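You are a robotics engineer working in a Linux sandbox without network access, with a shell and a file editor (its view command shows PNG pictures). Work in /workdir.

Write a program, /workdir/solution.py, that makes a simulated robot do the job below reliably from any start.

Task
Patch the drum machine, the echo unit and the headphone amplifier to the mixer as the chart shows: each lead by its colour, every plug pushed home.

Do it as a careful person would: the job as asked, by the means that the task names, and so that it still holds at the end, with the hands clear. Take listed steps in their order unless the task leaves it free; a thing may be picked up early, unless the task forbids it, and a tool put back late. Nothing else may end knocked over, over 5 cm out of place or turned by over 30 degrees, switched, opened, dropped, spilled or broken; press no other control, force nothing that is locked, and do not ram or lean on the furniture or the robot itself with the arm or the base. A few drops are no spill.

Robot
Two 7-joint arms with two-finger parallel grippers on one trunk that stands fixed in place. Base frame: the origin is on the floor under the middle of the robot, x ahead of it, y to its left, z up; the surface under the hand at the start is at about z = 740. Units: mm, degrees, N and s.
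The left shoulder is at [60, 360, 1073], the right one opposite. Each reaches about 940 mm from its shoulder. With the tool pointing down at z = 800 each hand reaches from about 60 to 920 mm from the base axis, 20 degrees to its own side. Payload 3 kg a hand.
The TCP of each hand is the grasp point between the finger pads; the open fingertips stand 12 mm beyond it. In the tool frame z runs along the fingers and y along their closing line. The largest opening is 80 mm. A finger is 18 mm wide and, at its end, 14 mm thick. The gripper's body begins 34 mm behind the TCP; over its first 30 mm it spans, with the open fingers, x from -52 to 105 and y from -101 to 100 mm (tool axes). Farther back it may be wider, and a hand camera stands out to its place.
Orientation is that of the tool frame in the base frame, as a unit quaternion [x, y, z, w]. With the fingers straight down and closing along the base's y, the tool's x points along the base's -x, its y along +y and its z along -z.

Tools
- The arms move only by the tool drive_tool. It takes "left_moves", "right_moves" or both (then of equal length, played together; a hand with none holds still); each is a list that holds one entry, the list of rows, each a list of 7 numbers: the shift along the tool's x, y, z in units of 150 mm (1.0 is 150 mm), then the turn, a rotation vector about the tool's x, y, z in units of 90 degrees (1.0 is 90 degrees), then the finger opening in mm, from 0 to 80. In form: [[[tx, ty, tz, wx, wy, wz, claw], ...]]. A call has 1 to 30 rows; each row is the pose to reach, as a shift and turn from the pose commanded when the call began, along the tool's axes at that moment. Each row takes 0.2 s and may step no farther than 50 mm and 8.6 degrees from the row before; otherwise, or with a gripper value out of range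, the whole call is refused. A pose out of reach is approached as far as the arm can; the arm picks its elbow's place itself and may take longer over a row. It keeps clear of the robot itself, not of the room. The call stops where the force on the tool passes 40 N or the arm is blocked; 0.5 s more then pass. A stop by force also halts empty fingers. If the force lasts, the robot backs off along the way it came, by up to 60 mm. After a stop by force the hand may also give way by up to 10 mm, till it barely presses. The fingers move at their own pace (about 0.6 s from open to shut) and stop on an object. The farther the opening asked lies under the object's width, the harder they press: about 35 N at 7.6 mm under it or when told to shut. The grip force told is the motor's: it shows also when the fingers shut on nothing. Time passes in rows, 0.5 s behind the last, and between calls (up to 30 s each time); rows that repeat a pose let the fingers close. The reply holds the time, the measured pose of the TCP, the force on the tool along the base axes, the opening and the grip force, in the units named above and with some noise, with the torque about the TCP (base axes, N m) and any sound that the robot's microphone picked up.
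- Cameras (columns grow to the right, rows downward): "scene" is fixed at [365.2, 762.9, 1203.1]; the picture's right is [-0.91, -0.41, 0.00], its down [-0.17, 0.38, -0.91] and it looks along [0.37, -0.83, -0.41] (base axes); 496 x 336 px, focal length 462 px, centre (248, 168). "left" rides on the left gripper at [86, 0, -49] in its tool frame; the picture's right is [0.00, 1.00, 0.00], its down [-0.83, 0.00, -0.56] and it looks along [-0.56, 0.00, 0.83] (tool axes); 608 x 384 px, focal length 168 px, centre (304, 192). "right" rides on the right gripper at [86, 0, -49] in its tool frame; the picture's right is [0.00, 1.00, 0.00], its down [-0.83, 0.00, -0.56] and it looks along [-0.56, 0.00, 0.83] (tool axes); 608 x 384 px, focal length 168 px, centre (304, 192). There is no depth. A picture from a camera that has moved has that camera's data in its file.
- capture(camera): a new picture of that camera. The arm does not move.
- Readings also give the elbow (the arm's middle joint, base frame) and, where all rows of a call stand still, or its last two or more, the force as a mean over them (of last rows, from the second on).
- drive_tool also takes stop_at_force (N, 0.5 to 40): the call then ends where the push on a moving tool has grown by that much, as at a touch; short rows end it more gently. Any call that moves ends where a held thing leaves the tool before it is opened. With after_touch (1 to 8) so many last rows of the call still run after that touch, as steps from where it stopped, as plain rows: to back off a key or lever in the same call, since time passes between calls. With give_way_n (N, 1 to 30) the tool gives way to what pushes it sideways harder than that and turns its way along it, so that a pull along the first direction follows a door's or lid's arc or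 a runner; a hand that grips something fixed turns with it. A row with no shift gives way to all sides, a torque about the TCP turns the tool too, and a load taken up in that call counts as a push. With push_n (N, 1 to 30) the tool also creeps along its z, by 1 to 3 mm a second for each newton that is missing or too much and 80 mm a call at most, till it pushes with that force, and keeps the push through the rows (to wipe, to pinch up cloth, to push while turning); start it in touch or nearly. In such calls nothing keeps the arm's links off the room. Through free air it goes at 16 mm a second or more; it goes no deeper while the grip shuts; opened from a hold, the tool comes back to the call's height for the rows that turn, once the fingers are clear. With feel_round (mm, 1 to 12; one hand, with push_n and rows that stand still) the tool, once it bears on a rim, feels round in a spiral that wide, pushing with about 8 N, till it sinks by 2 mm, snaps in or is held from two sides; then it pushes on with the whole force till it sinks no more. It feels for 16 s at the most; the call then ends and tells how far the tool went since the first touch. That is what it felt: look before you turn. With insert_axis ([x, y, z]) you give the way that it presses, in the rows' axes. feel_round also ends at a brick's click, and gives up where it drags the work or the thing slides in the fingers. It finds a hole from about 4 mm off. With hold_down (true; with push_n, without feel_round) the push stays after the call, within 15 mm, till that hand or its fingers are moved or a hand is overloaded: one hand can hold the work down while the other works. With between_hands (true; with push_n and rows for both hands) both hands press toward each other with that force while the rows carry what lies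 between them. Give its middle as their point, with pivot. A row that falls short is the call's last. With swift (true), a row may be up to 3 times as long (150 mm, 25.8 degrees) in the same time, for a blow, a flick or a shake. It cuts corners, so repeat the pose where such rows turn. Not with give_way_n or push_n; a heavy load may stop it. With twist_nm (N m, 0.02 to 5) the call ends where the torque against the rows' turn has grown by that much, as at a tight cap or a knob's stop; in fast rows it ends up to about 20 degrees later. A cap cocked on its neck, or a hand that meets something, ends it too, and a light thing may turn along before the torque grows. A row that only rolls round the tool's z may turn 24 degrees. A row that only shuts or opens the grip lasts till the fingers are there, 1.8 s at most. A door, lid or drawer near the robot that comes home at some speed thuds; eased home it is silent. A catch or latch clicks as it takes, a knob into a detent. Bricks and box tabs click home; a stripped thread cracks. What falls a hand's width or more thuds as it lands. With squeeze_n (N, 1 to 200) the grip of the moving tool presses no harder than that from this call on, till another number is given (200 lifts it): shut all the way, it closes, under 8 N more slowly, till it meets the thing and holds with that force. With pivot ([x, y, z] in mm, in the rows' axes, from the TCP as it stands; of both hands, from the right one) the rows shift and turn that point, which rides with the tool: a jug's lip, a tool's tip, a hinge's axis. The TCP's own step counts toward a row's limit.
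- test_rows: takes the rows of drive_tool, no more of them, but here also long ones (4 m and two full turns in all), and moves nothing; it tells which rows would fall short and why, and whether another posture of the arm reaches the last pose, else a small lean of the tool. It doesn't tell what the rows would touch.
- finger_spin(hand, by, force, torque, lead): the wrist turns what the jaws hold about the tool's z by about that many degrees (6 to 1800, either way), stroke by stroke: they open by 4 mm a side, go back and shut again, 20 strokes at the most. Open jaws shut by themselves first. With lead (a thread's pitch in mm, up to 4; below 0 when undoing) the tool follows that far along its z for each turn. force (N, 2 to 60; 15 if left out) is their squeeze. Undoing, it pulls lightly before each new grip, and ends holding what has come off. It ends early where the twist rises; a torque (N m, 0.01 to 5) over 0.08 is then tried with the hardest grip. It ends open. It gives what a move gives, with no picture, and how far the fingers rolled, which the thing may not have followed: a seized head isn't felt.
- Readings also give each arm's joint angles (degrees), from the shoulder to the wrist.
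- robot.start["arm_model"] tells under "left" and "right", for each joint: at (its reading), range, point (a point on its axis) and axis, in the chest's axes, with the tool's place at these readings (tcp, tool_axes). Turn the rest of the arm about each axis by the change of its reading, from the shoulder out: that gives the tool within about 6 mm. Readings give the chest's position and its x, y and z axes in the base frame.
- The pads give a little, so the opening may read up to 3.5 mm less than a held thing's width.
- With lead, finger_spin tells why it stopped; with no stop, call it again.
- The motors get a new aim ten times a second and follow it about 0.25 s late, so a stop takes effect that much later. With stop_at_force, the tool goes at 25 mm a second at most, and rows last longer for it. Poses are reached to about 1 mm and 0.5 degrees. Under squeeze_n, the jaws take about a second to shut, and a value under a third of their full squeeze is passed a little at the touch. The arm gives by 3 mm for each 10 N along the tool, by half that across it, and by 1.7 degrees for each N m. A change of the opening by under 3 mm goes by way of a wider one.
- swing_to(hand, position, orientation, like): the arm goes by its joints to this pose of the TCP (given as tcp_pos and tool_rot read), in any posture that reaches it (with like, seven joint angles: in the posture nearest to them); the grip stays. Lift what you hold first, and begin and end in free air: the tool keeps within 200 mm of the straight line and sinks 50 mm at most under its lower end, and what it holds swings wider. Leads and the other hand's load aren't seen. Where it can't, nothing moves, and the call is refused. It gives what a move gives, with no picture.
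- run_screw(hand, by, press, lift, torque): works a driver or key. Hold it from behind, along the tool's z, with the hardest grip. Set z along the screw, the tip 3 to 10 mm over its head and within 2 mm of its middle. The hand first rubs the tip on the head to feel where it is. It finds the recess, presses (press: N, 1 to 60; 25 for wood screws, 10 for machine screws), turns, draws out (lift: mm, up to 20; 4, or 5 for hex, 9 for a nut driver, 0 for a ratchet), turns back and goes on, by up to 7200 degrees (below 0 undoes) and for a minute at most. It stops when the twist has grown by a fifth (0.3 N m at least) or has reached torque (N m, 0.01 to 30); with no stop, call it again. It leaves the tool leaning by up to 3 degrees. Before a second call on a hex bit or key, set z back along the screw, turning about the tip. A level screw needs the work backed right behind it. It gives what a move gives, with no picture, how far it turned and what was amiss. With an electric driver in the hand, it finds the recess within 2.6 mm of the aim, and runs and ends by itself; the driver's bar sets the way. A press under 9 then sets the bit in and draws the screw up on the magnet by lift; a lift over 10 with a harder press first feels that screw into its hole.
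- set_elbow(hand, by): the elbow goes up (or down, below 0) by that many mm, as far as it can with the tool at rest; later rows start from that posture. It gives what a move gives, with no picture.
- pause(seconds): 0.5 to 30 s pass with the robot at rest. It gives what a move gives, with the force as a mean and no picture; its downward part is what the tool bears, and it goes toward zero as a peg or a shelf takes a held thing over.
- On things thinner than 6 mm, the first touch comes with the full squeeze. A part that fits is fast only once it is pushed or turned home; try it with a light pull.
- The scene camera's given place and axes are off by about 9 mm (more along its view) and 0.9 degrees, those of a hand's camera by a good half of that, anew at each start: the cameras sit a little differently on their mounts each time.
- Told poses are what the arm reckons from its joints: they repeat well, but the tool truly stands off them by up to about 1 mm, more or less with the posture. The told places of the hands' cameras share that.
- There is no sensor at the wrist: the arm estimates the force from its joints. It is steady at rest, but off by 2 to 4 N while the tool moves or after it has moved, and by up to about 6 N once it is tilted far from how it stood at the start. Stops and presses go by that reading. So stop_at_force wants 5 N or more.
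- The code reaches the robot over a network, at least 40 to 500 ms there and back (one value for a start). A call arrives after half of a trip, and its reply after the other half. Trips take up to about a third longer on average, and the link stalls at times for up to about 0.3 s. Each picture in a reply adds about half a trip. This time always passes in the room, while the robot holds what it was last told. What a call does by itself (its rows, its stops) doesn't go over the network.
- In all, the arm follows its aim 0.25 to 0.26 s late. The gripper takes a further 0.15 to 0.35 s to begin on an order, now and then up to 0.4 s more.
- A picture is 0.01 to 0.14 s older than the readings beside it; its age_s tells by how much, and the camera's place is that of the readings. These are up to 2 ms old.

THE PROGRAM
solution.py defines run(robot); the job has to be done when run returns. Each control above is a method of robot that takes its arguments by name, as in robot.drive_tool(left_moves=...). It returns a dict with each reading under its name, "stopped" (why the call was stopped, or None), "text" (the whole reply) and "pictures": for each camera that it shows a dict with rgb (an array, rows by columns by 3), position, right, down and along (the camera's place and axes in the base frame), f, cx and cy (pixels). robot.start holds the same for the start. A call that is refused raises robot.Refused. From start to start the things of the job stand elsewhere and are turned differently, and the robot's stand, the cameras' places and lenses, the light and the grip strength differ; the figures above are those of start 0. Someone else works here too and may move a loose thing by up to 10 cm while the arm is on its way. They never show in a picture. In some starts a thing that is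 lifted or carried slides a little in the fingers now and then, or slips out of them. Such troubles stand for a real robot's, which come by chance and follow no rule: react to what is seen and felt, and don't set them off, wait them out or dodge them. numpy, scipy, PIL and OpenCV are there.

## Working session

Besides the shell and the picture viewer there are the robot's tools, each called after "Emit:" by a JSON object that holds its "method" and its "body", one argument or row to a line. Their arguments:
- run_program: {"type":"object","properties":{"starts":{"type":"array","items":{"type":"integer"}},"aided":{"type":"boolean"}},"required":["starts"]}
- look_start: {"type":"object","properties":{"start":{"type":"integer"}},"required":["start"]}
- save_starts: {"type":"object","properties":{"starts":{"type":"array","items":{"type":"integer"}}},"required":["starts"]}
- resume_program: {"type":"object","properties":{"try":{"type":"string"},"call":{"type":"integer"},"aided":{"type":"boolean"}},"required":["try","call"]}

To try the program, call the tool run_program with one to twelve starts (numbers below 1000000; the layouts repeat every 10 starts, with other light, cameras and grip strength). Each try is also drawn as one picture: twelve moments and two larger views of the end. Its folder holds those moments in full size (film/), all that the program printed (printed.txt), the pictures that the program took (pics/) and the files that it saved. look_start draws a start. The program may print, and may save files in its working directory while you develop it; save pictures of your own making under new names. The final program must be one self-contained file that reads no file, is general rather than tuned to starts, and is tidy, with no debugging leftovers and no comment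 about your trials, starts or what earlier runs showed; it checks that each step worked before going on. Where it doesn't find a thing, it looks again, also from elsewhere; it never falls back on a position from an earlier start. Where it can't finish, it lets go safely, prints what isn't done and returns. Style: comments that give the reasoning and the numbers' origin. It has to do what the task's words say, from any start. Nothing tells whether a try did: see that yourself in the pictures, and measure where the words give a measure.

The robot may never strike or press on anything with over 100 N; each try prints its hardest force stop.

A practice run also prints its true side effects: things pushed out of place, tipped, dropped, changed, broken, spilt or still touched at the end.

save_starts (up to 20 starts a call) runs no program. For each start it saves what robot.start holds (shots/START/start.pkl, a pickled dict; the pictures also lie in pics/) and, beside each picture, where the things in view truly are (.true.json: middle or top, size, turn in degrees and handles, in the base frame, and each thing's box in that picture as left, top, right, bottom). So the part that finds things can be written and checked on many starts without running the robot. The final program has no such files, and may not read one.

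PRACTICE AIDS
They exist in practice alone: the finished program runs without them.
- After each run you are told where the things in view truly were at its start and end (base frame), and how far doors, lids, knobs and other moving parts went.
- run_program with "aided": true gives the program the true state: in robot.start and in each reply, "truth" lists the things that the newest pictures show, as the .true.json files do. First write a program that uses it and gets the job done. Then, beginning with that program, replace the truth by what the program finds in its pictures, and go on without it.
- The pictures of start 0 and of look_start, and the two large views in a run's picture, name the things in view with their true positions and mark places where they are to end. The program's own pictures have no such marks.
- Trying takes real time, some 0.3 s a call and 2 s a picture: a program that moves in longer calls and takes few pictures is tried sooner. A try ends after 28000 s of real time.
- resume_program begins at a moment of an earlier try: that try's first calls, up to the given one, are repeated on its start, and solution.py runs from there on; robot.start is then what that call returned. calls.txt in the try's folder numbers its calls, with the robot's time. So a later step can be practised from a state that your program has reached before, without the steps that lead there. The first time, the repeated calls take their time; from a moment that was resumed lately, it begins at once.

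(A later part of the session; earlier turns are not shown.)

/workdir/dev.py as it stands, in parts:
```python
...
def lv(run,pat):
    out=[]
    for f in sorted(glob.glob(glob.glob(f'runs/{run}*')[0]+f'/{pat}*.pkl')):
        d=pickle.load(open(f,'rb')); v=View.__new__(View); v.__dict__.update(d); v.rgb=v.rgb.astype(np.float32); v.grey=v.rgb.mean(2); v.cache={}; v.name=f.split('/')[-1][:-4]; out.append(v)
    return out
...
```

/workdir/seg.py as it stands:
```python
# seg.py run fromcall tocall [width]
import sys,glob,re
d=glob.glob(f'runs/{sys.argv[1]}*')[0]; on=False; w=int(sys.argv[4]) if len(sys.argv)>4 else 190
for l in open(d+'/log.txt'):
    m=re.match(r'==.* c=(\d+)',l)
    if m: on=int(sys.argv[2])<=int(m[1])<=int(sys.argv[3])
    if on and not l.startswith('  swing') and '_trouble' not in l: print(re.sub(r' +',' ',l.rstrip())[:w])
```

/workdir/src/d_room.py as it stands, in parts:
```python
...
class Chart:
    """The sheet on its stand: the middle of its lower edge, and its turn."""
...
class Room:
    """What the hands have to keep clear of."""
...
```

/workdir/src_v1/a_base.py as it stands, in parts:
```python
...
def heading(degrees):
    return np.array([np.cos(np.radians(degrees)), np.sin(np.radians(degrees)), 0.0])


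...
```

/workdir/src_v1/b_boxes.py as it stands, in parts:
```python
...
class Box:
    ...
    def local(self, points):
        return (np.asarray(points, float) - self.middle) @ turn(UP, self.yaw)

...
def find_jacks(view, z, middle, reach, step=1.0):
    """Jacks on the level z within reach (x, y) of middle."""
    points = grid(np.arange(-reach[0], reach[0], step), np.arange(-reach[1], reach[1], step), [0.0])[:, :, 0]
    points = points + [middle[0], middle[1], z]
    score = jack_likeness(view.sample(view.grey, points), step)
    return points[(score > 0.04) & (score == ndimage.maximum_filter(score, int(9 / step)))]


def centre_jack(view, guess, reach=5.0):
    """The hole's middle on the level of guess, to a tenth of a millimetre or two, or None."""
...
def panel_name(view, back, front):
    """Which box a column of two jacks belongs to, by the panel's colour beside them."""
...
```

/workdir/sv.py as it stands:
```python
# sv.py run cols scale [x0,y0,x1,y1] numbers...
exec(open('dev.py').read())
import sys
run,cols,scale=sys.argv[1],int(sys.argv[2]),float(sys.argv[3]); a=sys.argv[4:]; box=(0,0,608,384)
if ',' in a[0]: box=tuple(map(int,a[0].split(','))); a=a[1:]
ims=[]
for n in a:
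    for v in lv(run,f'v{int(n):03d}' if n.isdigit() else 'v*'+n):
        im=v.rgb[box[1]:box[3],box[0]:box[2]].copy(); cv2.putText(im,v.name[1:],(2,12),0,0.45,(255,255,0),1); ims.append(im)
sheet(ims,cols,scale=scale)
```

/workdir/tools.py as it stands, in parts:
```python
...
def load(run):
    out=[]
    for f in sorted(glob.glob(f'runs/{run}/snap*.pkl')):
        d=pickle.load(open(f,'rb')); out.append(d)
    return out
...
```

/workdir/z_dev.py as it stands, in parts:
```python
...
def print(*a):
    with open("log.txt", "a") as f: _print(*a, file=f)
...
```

View /workdir/v/a.png

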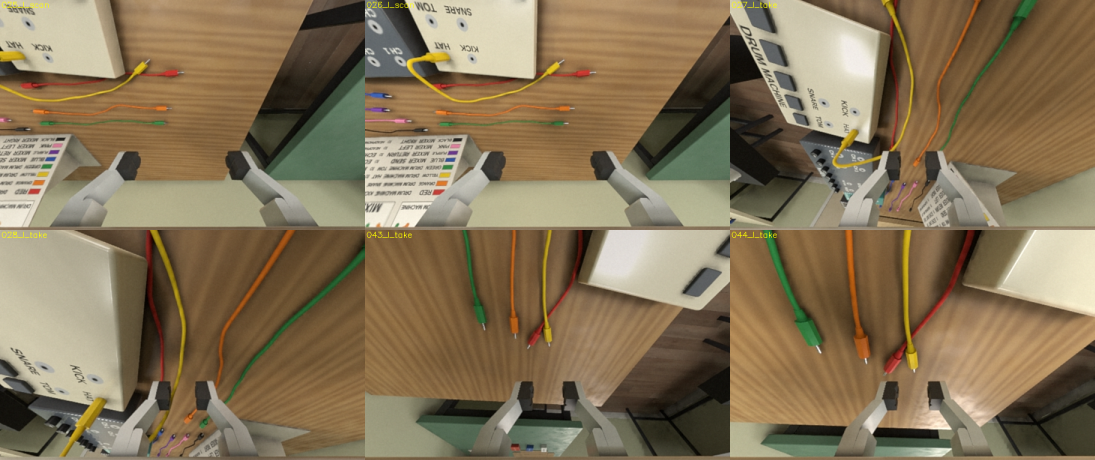

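```bash
cd /workdir; for s in 15 18 19 13 10; do echo "--- $s"; grep -n "track\|passed its\|blocked\|thud\|held up\|lay_down" runs/017_start$s/log.txt | sed 's/  */ /g' | cut -c1-130 | head -14; done
```

```text
--- 15
104: lay_down right black
106: track mixer [ 38. -31.9 0. 0. ]
--- 18
--- 19
14: lay_down left yellow
17: track mixer [ 5.4 -129.3 0. -2. ]
43: track mixer [ 3.7 -2.6 0. -0.1]
47: track mixer [-1.8 -3.6 0. -0. ]
66: track mixer [ 0.7 -4.9 0. 0.1]
78: track mixer [-4.9 -1.7 0. -0.2]
116: track mixer [4.2 0.7 0. 0.1]
125: lay_down right blue
127: track mixer [-4.9 0.9 0. -0.1]
131: track mixer [ 3.8 -0.8 0. 0.1]
140: lay_down right blue
166: track mixer [-1.5 2.5 0. 0. ]
170: track mixer [-0.9 3.1 0. -0.1]
188: track mixer [-5.4 2.3 0. -0.1]
--- 13
20: track drum machine [-2.9 2.5 0. 2. ]
84:blue lead: stopped in row 2 (right hand): the force on the tool passed its limit at 47 N (the readings are from after the stop)
187: lay_down left red
288: track mixer [ 46.7 -10.6 0. 14.1]
289: track echo unit [47. -0.1 0. 0. ]
--- 10
21: track mixer [ -7.7 -125.1 0. 0.4]
22: track drum machine [ 7.6 -7.2 0. -5.1]
28: ! thud 355.1 174
32: lay_down left yellow
58: track drum machine [-3.2 2.3 0. -0.4]
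90: track mixer [ 6. -0.4 -0. -0.2]
101: track mixer [-5.2 -0.9 0. -0.2]
132: track mixer [4. 0.6 0. 0.3]
161: track mixer [-1.1 5.4 0. -0. ]
179: track mixer [-4.1 3. 0. -0.1]
186: track mixer [-17. -2.5 0. 13. ]
198: track mixer [ 79.5 42.3 0. -22.8]
199: track drum machine [96.8 53.4 0. -2.8]
205: track drum machine [ 1.9 -8. 0. -23.9]
```

```bash
cd /workdir; python seg.py 017_start15 747 785 150; python seg.py 017_start19 76 112 150
```

```text
== black RIGHT wide=False t=1423 c=747 v=122
 plugs [ 877.8 -229. 746. ] b97 z0.00 s0.91; plans 9.3 [ 876. -231.9 758.2] [ 27. -13. 0. -108.]; t=1434 c=755
 note spares (1.5,) [ 877. -229.1 754.7] 0.9133936987459275 [ 876.1 -230.4 759.5]
black lead: the second hand missed the pin
 lay_down right black
== black RIGHT wide=True t=1495 c=785 v=130
 track mixer [ 38. -31.9 0. 0. ]
 plugs [ 876.6 -508.1 746. ] b124 z0.00 s0.86; [ 806.4 -751.6 746. ] b165 z0.00 s0.84; [ 697.6 -487.5 779.8] b2 z-0.12 s0.69; plans t=1524 c=809
 rake right [array([ 887.9, -505.2, 756.9]), array([ 839.1, -538.4, 757. ])]
== yellow CH 3 wide=False t=156 c=76 v=24
 plugs [725. 229.9 746. ] b113 z0.00 s0.90; plans 5.3 [725.2 227.8 755.9] [ 20. 3. -0. -83.]; t=163 c=80
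 note spares (4.7, 1.5) [722.7 232.8 755.8] 0.9545234907509267 [722.9 232. 758.8]
yellow lead: the second hand missed the pin
 lay_down left yellow
== yellow CH 3 wide=True t=236 c=112 v=30
 track mixer [ 5.4 -129.3 0. -2. ]
 plugs [817.7 229.8 746. ] b88 z0.00 s0.90; plans 5.4 [817.7 229.3 754.9] [10. -2. 0. 80.]; t=268 c=132
 note spares (4.7, 1.5) [817.5 232.2 746. ] 0.9714012615637584 [817.4 231.7 758.1]
yellow lead: the fingers came down on something beside the yellow plug
```

```bash
cd /workdir; ls runs/017_start19 | grep "^s0" | head -3; ls runs/017_start10 | grep "^s0" | head -3; ls runs/017_start19/film | head -3; python sv.py 017_start19 3 0.6 25 27 28 29 30 35; sed -n 1,24p runs/017_start10/log.txt | sed 's/  */ /g' | cut -c1-150 | grep -v swing
```

```text
s030_trouble.png
s044_trouble.png
s060_trouble.png
s040_trouble.png
s060_trouble.png
s082_trouble.png
00_0s.png
01_169s.png
02_597s.png
== yellow HAT wide=False t=40 c=25 v=16
 plugs [810.9 -65.8 746. ] b-108 z0.00 s0.96; [926.1 243. 746. ] b75 z0.00 s0.85; plans t=49 c=33
 rake left [array([842.5, -23.5, 752. ]), array([772. , -0.4, 749.9])]
== yellow HAT wide=False t=74 c=41 v=20
 plugs [761.4 -52.7 746. ] b-101 z0.00 s0.93; [917.4 237.1 746. ] b61 z0.00 s0.90; plans t=89 c=50
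 rake left [array([760.4, 64.8, 749. ]), array([862.4, 44.4, 751.9])]
== yellow HAT wide=False t=115 c=58 v=24
 plugs [789. -56.4 746. ] b-132 z0.00 s0.92; [919.5 236.1 746. ] b76 z0.00 s0.86; [878.4 56.8 746. ] b-102 z0.00 s0.64; plans t=130 c=67
 rake left [array([906.3, 120.7, 751.9]), array([807.5, 146.1, 749. ])]
== yellow HAT wide=False t=156 c=75 v=28
 plugs [788.9 -56.4 746. ] b-132 z0.00 s0.93; [919.5 235.9 746. ] b77 z0.00 s0.86; plans t=171 c=84
 rake left [array([929.2, 229.5, 756.9]), array([876.3, 242.1, 755.6])]
== yellow HAT wide=False t=197 c=92 v=32
 plugs [789.1 -56.4 746. ] b-131 z0.00 s0.93; [863. 244.7 746. ] b94 z0.00 s0.88; plans 9.9 [861.1 241.9 758.2] [ 27. -14. 0. -112.]; t=213 c=101
 note spares (4.7, 1.5) [860.8 247.2 755.7] 0.8768612910887745 [860.2 247.2 760.4]
 note width 0.0
yellow lead: the fingers did not shut on the yellow barrel alone
 [v039_l_trouble t=243 c=115 w=25.9 F=[-0.9, 0.1, -0.1] M=[0.05, 0.11, 0.16] q3=-3.5]
 [v040_r_trouble t=243 c=115 w=79.9 F=[-0.3, 1.4, -1.5] M=[-0.05, 0.09, -0.05] q3=-3.9]
== yellow HAT wide=True t=254 c=122 v=40
 track mixer [ -7.7 -125.1 0. 0.4]
 track drum machine [ 7.6 -7.2 0. -5.1]
 plugs [789.6 -56.2 746. ] b-131 z0.00 s0.91; [865.4 244.6 746. ] b92 z0.00 s0.91; plans t=288 c=146
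 rake left [array([880.9, 241.2, 756.2]), array([848.4, 239.8, 754.9])]
```

View /workdir/v/a.png

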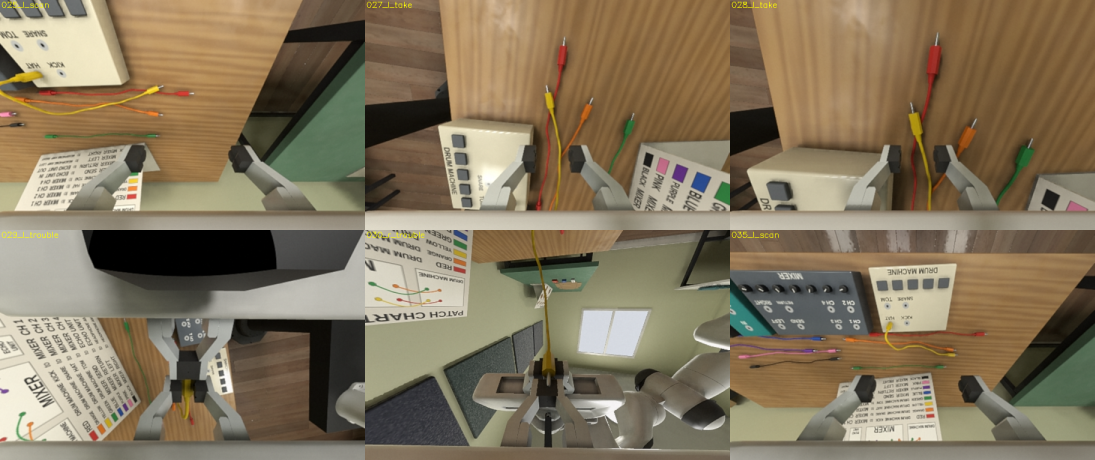

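```bash
cd /workdir; cat > t20.py <<'E'
exec(open('dev.py').read())
def lstate(run,c):
    d=pickle.load(open(glob.glob(f'runs/{run}*')[0]+f'/state{c:04d}.pkl','rb'))
    R=Room({n:Box(n,*p) for n,p in d['boxes'].items()},Chart(*d['chart']),d['edge']); R.plugged=d['plugged']; return R
if __name__=='__main__':
  R=lstate('017_start19',112); box=R.boxes['mixer']
  for v in lv('017_start19','v0[34]*scan')[:12]:
    if np.linalg.norm(v.eye-box.middle)<300:
        H=find_jacks(v,box.middle[2],box.middle,(170,230))
        print(v.name,v.eye.round(),[(box.local(h)[:2].round().astype(int).tolist(),(panel_name(v,h,h-heading(box.yaw)) or '-')[0],centre_jack(v,h,3.) is not None) for h in H][:12])
E
python t20.py; python sv.py 017_start15 3 0.6 125 127 128 129 130 136
```

```text
v032_l_scan [634. 200. 982.] [([2, 94], 'd', True), ([2, 52], 'd', True), ([4, -39], 'm', True), ([30, 86], 'd', False), ([31, 106], 'd', True), ([30, 52], 'd', False), ([45, 94], 'd', True), ([47, -87], 'm', True), ([48, -41], 'm', True), ([84, 34], 'd', True)]
v033_l_scan [ 575. -165. 1027.] [([2, 93], 'd', True), ([2, 51], 'd', True), ([-2, -222], 'm', True), ([0, -173], 'm', True), ([5, -76], 'm', True), ([7, -30], 'm', True), ([30, 95], 'd', False), ([30, 85], 'd', True), ([31, 104], 'd', True), ([31, 50], 'd', True), ([45, 93], 'd', True), ([42, -224], 'm', True)]
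v034_l_scan [ 578.  -40. 1028.] [([-11, 61], 'd', False), ([2, 93], 'd', True), ([2, 51], 'd', True), ([-2, -225], 'm', True), ([0, -176], 'm', True), ([5, -79], 'm', True), ([7, -33], 'm', True), ([30, 104], 'd', True), ([30, 85], 'd', True), ([31, 96], 'd', True), ([31, 50], 'd', True), ([34, 44], 'd', True)]
v035_l_scan [ 578.   90. 1028.] [([-90, 90], 'd', False), ([-12, 82], 'd', True), ([-9, 62], 'd', True), ([-8, -26], 'm', True), ([2, 94], 'd', True), ([2, 52], 'd', True), ([-2, -227], 'm', True), ([1, -178], 'm', True), ([5, -81], 'm', True), ([7, -35], 'm', True), ([30, 97], 'd', True), ([30, 85], 'd', True)]
v039_l_scan [ 699.   90. 1029.] [([5, -35], 'm', False), ([30, 85], 'd', False), ([31, 105], 'd', False), ([32, 52], 'd', False), ([45, 94], 'd', True), ([39, -229], 'm', False), ([42, -180], 'm', True), ([46, -83], 'm', True), ([48, -37], 'm', True)]
v040_l_scan [ 618. -111. 1027.] [([-11, -68], 'm', False), ([-9, -22], 'm', False), ([2, 93], 'd', True), ([2, 52], 'd', True), ([-3, -223], 'm', True), ([-1, -174], 'm', True), ([3, -77], 'm', True), ([6, -31], 'm', True), ([30, 104], 'd', True), ([30, 85], 'd', True), ([31, 51], 'd', True), ([45, 93], 'd', True)]
v046_l_scan [635. 200. 982.] [([2, 94], 'd', True), ([2, 52], 'd', True), ([5, -39], 'm', True), ([31, 106], 'd', True), ([31, 86], 'd', False), ([45, 94], 'd', True), ([48, -87], 'm', True), ([49, -41], 'm', True), ([84, 33], 'd', False)]
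```

View /workdir/v/a.png

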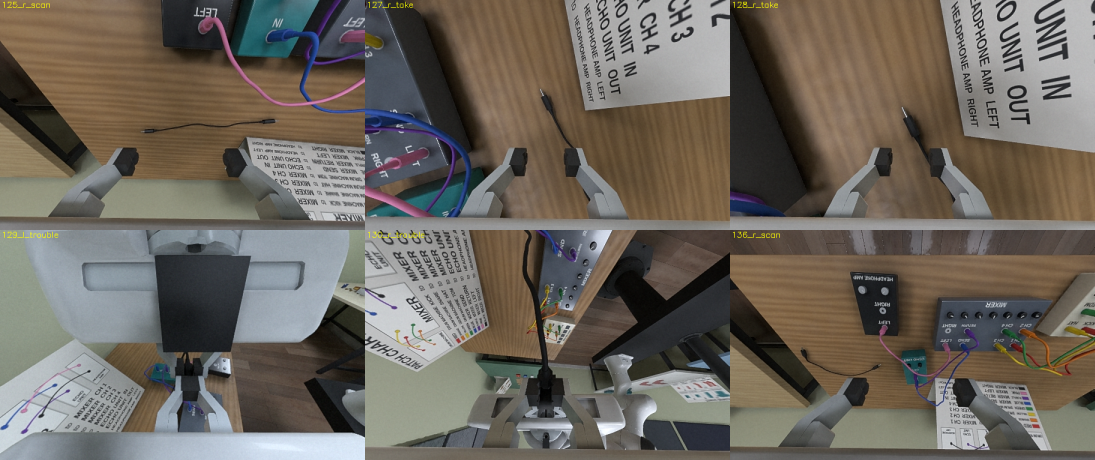

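```bash
cd /workdir && wc -l src/*.py && cat src/a_base.py src/b_boxes.py
```

```text
   93 src/a_base.py
  176 src/b_boxes.py
  224 src/c_leads.py
   96 src/d_room.py
  183 src/e_arms.py
  133 src/f_grasp.py
  519 src/g_job.py
 1424 total
"""Patch the drum machine, the echo unit and the headphone amplifier to the mixer."""
import itertools

import cv2
import numpy as np
from scipy import ndimage
from scipy.optimize import least_squares, minimize
from scipy.spatial.transform import Rotation

UP = np.array([0.0, 0.0, 1.0])
HANDS = ("left", "right")
SIDE = {"left": 1.0, "right": -1.0}
OTHER = {"left": "right", "right": "left"}
DESK = 740.0


class Trouble(Exception):
    """A step did not work; the caller looks afresh and tries again."""


# ---------------------------------------------------------------- geometry

def unit(v):
    v = np.asarray(v, float)
    return v / np.maximum(np.linalg.norm(v, axis=-1, keepdims=True), 1e-9)


def turn(axis, degrees):
    return Rotation.from_rotvec(unit(axis) * np.radians(degrees)).as_matrix()


def heading(degrees):
    return np.array([np.cos(np.radians(degrees)), np.sin(np.radians(degrees)), 0.0])


def bearing(v):
    return np.degrees(np.arctan2(v[1], v[0]))


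def tool(yaw, pitch=0.0, roll=0.0):
    """Tool axes. All zero: fingers down, camera on the robot's side. Pitch above 0 raises the camera."""
    return turn(UP, yaw) @ np.diag([-1.0, 1.0, -1.0]) @ turn([0, 1, 0], pitch) @ turn([1, 0, 0], roll)


def grid(*axes):
    return np.stack(np.meshgrid(*axes, indexing="ij"), -1)


class View:
    """A picture with its camera's place, corrected by the camera's measured mounting error."""

    def __init__(self, picture, hand, tcp, axes, opening, mount):
        self.rgb = np.asarray(picture["rgb"], np.float32)
        self.grey = self.rgb.mean(2)
        self.f, self.centre = picture["f"], np.array([picture["cx"], picture["cy"]], float)
        self.told_eye = np.array(picture["position"], float)
        self.told_axes = np.column_stack([picture["right"], picture["down"], picture["along"]]).astype(float)
        self.hand, self.tcp, self.tool, self.opening = hand, tcp, axes, opening
        self.white = np.ones(3, np.float32)
        self.remount(mount)

    def remount(self, mount):
        """mount: shift (mm) and turn (degrees) of the camera along its own axes."""
        self.cache = {}
        self.eye = self.told_eye + self.told_axes @ mount[:3]
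        self.axes = self.told_axes @ Rotation.from_rotvec(mount[3:], degrees=True).as_matrix()

    def project(self, points):
        """Pixel places (the first pixel's middle is 0); far outside for what lies behind the camera."""
        q = (np.asarray(points, float) - self.eye) @ self.axes
        uv = self.centre - 0.5 + self.f * q[..., :2] / np.maximum(q[..., 2:], 1.0)
        return np.where(q[..., 2:] > 1.0, uv, -999.0)

    def ray(self, uv):
        xy = (np.asarray(uv, float) + 0.5 - self.centre) / self.f
        return unit(np.concatenate([xy, np.ones_like(xy[..., :1])], -1) @ self.axes.T)

    def on_level(self, uv, z):
        d = self.ray(uv)
        return self.eye + d * ((z - self.eye[2]) / np.minimum(d[..., 2], -1e-3))[..., None]

    def sample(self, image, points, outside=0.0):
        """The image's values where these points of the room show."""
        uv = np.clip(self.project(points), -999, 9999).astype(np.float32)
        count = uv[..., 0].size
        flat = np.pad(uv.reshape(-1, 2), ((0, -count % 256), (0, 0))).reshape(-1, 256, 2)
        out = cv2.remap(image, flat, None, cv2.INTER_LINEAR, borderValue=(outside,) * 4)
        return out.reshape((-1,) + image.shape[2:])[:count].reshape(uv.shape[:-1] + image.shape[2:])

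    def sees(self, points, margin=4):
        uv = self.project(points)
        size = np.array(self.rgb.shape[1::-1])
        return np.all((uv > margin) & (uv < size - 1 - margin), -1)


# ---------------------------------------------------------------- the four boxes

# Panels as measured in rectified pictures, from the panel's middle: u toward the back, v to the left.
# tint is the panel's colour as a share of the colour of its jacks' collars.
BOX_DEPTH = 136.0
PANELS = {
    "drum machine": dict(width=166.0, height=45.0, tint=(1.10, 1.10, 0.95), jacks={
        "KICK": (45.0, -16.3), "HAT": (45.0, -58.3), "SNARE": (2.0, -16.3), "TOM": (2.0, -58.3)}),
    "mixer": dict(width=238.0, height=50.5, tint=(0.50, 0.53, 0.58), jacks={
        "CH 1": (45.0, 96.8), "CH 3": (45.0, 51.8), "SEND": (45.0, -43.5), "LEFT": (45.0, -91.5),
        "CH 2": (2.0, 96.8), "CH 4": (2.0, 51.8), "RETURN": (2.0, -43.5), "RIGHT": (2.0, -91.5)}),
    "echo unit": dict(width=78.0, height=45.0, tint=(0.22, 0.66, 0.63), jacks={
        "IN": (45.0, 0.0), "OUT": (2.0, 0.0)}),
    "headphone amp": dict(width=86.0, height=45.0, tint=(0.22, 0.22, 0.23), jacks={
        "LEFT": (45.0, 0.0), "RIGHT": (2.0, 0.0)}),
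}
ROW_GAP = 43.0


class Box:
    def __init__(self, name, middle, yaw):
        self.name, self.middle, self.yaw = name, np.array(middle, float), yaw
        self.panel = PANELS[name]
        self.half = np.array([BOX_DEPTH, self.panel["width"]]) / 2

    def place(self, u, v, w=0.0):
        """A point of the panel's frame in the room."""
        return self.middle + turn(UP, self.yaw) @ [u, v, w]

    def local(self, points):
        return (np.asarray(points, float) - self.middle) @ turn(UP, self.yaw)

    def jack(self, label):
        return self.place(*self.panel["jacks"][label])

    def distance(self, points):
        """From the casing; below 0 inside it."""
        q = self.local(points)
        d = np.concatenate([np.abs(q[..., :2]) - self.half, q[..., 2:]], -1)
        return np.linalg.norm(np.maximum(d, 0), axis=-1) + np.minimum(d.max(-1), 0)

    def corners(self, grow=0.0):
        low = DESK - self.middle[2]
        return np.array([self.place(a * (self.half[0] + grow), b * (self.half[1] + grow), w)
                         for a in (-1, 1) for b in (-1, 1) for w in (low, grow)])


def jack_likeness(top_view, step):
    """A jack is a dark 5 mm hole in an evenly bright 14 mm collar; lettering is not even all round."""
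    smooth = cv2.GaussianBlur(top_view, (0, 0), 0.7 / step)
    around = [ndimage.shift(smooth, 4.7 / step * heading(a)[:2], order=1, mode="nearest") for a in range(0, 360, 30)]
    low, high = np.min(around, 0), np.max(around, 0)
    return (low - smooth - 0.5 * (high - low)) / (high + 20.0)


def find_jacks(view, z, middle, reach, step=1.0):
    """Jacks on the level z within reach (x, y) of middle."""
    points = grid(np.arange(-reach[0], reach[0], step), np.arange(-reach[1], reach[1], step), [0.0])[:, :, 0]
    points = points + [middle[0], middle[1], z]
    score = jack_likeness(view.sample(view.grey, points), step)
    return points[(score > 0.04) & (score == ndimage.maximum_filter(score, int(9 / step)))]


def centre_jack(view, guess, reach=5.0):
    """The hole's middle on the level of guess, to a tenth of a millimetre or two, or None."""
    step = 0.25
    span = np.arange(-reach - 5, reach + 5.01, step)
    points = grid(span, span, [0.0])[:, :, 0] + guess
    if not view.sees(points[::len(span) - 1, ::len(span) - 1]).all():
        return None
    radius = np.linalg.norm(grid(*[np.arange(-5, 5.01, step)] * 2), axis=-1)
    pattern = cv2.GaussianBlur((radius > 2.3).astype(np.float32), (0, 0), 0.8 / step)
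    match = cv2.matchTemplate(view.sample(view.grey, points), pattern, cv2.TM_CCOEFF_NORMED,
                              mask=(radius <= 5).astype(np.float32))
    match = np.nan_to_num(match, nan=0.0, posinf=0.0, neginf=0.0)
    peak = np.unravel_index(match.argmax(), match.shape)
    if match[peak] < 0.75 or min(peak) == 0 or max(peak) == len(match) - 1:
        return None
    weight = np.maximum(match - 0.93 * match[peak], 0)
    weight[np.linalg.norm(grid(*[np.arange(len(match))] * 2) - peak, axis=-1) > 6] = 0
    return guess + np.append(np.array(ndimage.center_of_mass(weight)) * step - reach, 0.0)


def collar_colour(view, jack):
    return np.median(view.sample(view.rgb, [jack + 4.7 * heading(a) for a in range(0, 360, 45)]), 0)


def panel_name(view, back, front):
    """Which box a column of two jacks belongs to, by the panel's colour beside them."""
    side = np.cross(UP, unit(back - front))
    beside = [j + s * side for j in (back, front) for s in (-14, -11, 11, 14)]
    tint = np.median(view.sample(view.rgb, beside), 0) / (collar_colour(view, back) + 1)

    def unlike(name):
        d = np.log(tint + 0.05) - np.log(np.array(PANELS[name]["tint"]) + 0.05)
        return abs(d.mean()) + 2 * d.std()
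    name = min(PANELS, key=unlike)
    return name if unlike(name) < 0.7 else None


def fit_box(name, found):
    """The panel's pose that puts its jacks on the places found, {label: point}."""
    model = np.array([complex(*PANELS[name]["jacks"][label]) for label in found])
    seen = np.array([complex(*p[:2]) for p in found.values()])
    spin = np.vdot(model - model.mean(), seen - seen.mean())
    middle = seen.mean() - model.mean() * spin / abs(spin)
    return Box(name, [middle.real, middle.imag, np.mean([p[2] for p in found.values()])], np.degrees(np.angle(spin)))


def find_boxes(views):
    """Each column of two jacks proposes a pose for its box; the pose that explains most jacks wins."""
    best = {}
    for view in views:
        jacks = find_jacks(view, DESK + 47, view.eye + [90, 0, 0], (190, 330))
        for back, front in itertools.permutations(jacks, 2):
            d = back - front
            name = abs(np.linalg.norm(d) - ROW_GAP) < 5 and abs(bearing(d)) < 35 and panel_name(view, back, front)
            if not name:
                continue
            labels = list(PANELS[name]["jacks"])
            for first, second in zip(labels, labels[len(labels) // 2:]):
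                found = {first: back, second: front}
                for _ in range(3):
                    box = fit_box(name, found)
                    for label in labels:
                        gaps = np.linalg.norm(jacks - box.jack(label), axis=1)
                        if gaps.min() < 9:
                            found[label] = jacks[gaps.argmin()]
                merit = len(found) - np.linalg.norm(box.middle - view.eye) / 1000
                if len(found) > len(labels) / 2 and merit > best.get(name, (0,))[0]:
                    best[name] = (merit, box)
    return {name: box for name, (_, box) in best.items()}


def calibrate(views, boxes):
    """Both cameras' mounting errors and colour casts, and the boxes' poses, from the jacks seen from all sides."""
    names = list(boxes)
    x = np.concatenate([np.zeros(12)] + [[*boxes[n].middle, boxes[n].yaw] for n in names])
    # The mounts are off by some 5 mm and half a degree, more along the view.
    spread = np.tile([4.0, 4.0, 8.0, 0.7, 0.7, 0.7], 2)

    def unpack(x):
        for view in views:
            view.remount(x[:6] if view.hand == "left" else x[6:12])
        return {n: Box(n, p[:3], p[3]) for n, p in zip(names, x[12:].reshape(-1, 4))}

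    def misfit(x):
        now = unpack(x)
        jacks = {(n, label): now[n].jack(label) for n in names for label in PANELS[n]["jacks"]}
        pixels = [view.project(jacks[key]) - uv for view, key, uv in sights]
        return np.concatenate(pixels + [0.3 * x[:12] / spread])

    for reach, slack in ((14.0, 3.0), (7.0, 1.0), (3.0, 0.3)):
        now, sights = unpack(x), []
        for view, n in itertools.product(views, names):
            for label in PANELS[n]["jacks"]:
                guess = now[n].jack(label)
                sight = guess - view.eye
                if np.linalg.norm(sight) < 330 and unit(sight)[2] < -0.4:
                    hole = centre_jack(view, guess, reach)
                    if hole is not None:
                        sights.append((view, (n, label), view.project(hole)))
        if len(sights) < 30:
            raise Trouble("too few jacks seen to set up the cameras")
        x = least_squares(misfit, x, loss="cauchy", f_scale=slack, max_nfev=25).x
    error = np.median(np.linalg.norm(misfit(x)[:-12].reshape(-1, 2), axis=1))
    if error > 0.8:
        raise Trouble("the pictures of the jacks do not agree")
    boxes, whites = unpack(x), {}
    for hand in HANDS:
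        collars = np.array([collar_colour(v, boxes[n].jack(label)) for v, (n, label), _ in sights
                            if v.hand == hand and n != "drum machine"])
        whites[hand] = np.median(collars / collars.mean(1, keepdims=True), 0).astype(np.float32)
    return {"left": x[:6], "right": x[6:12]}, whites, boxes
```

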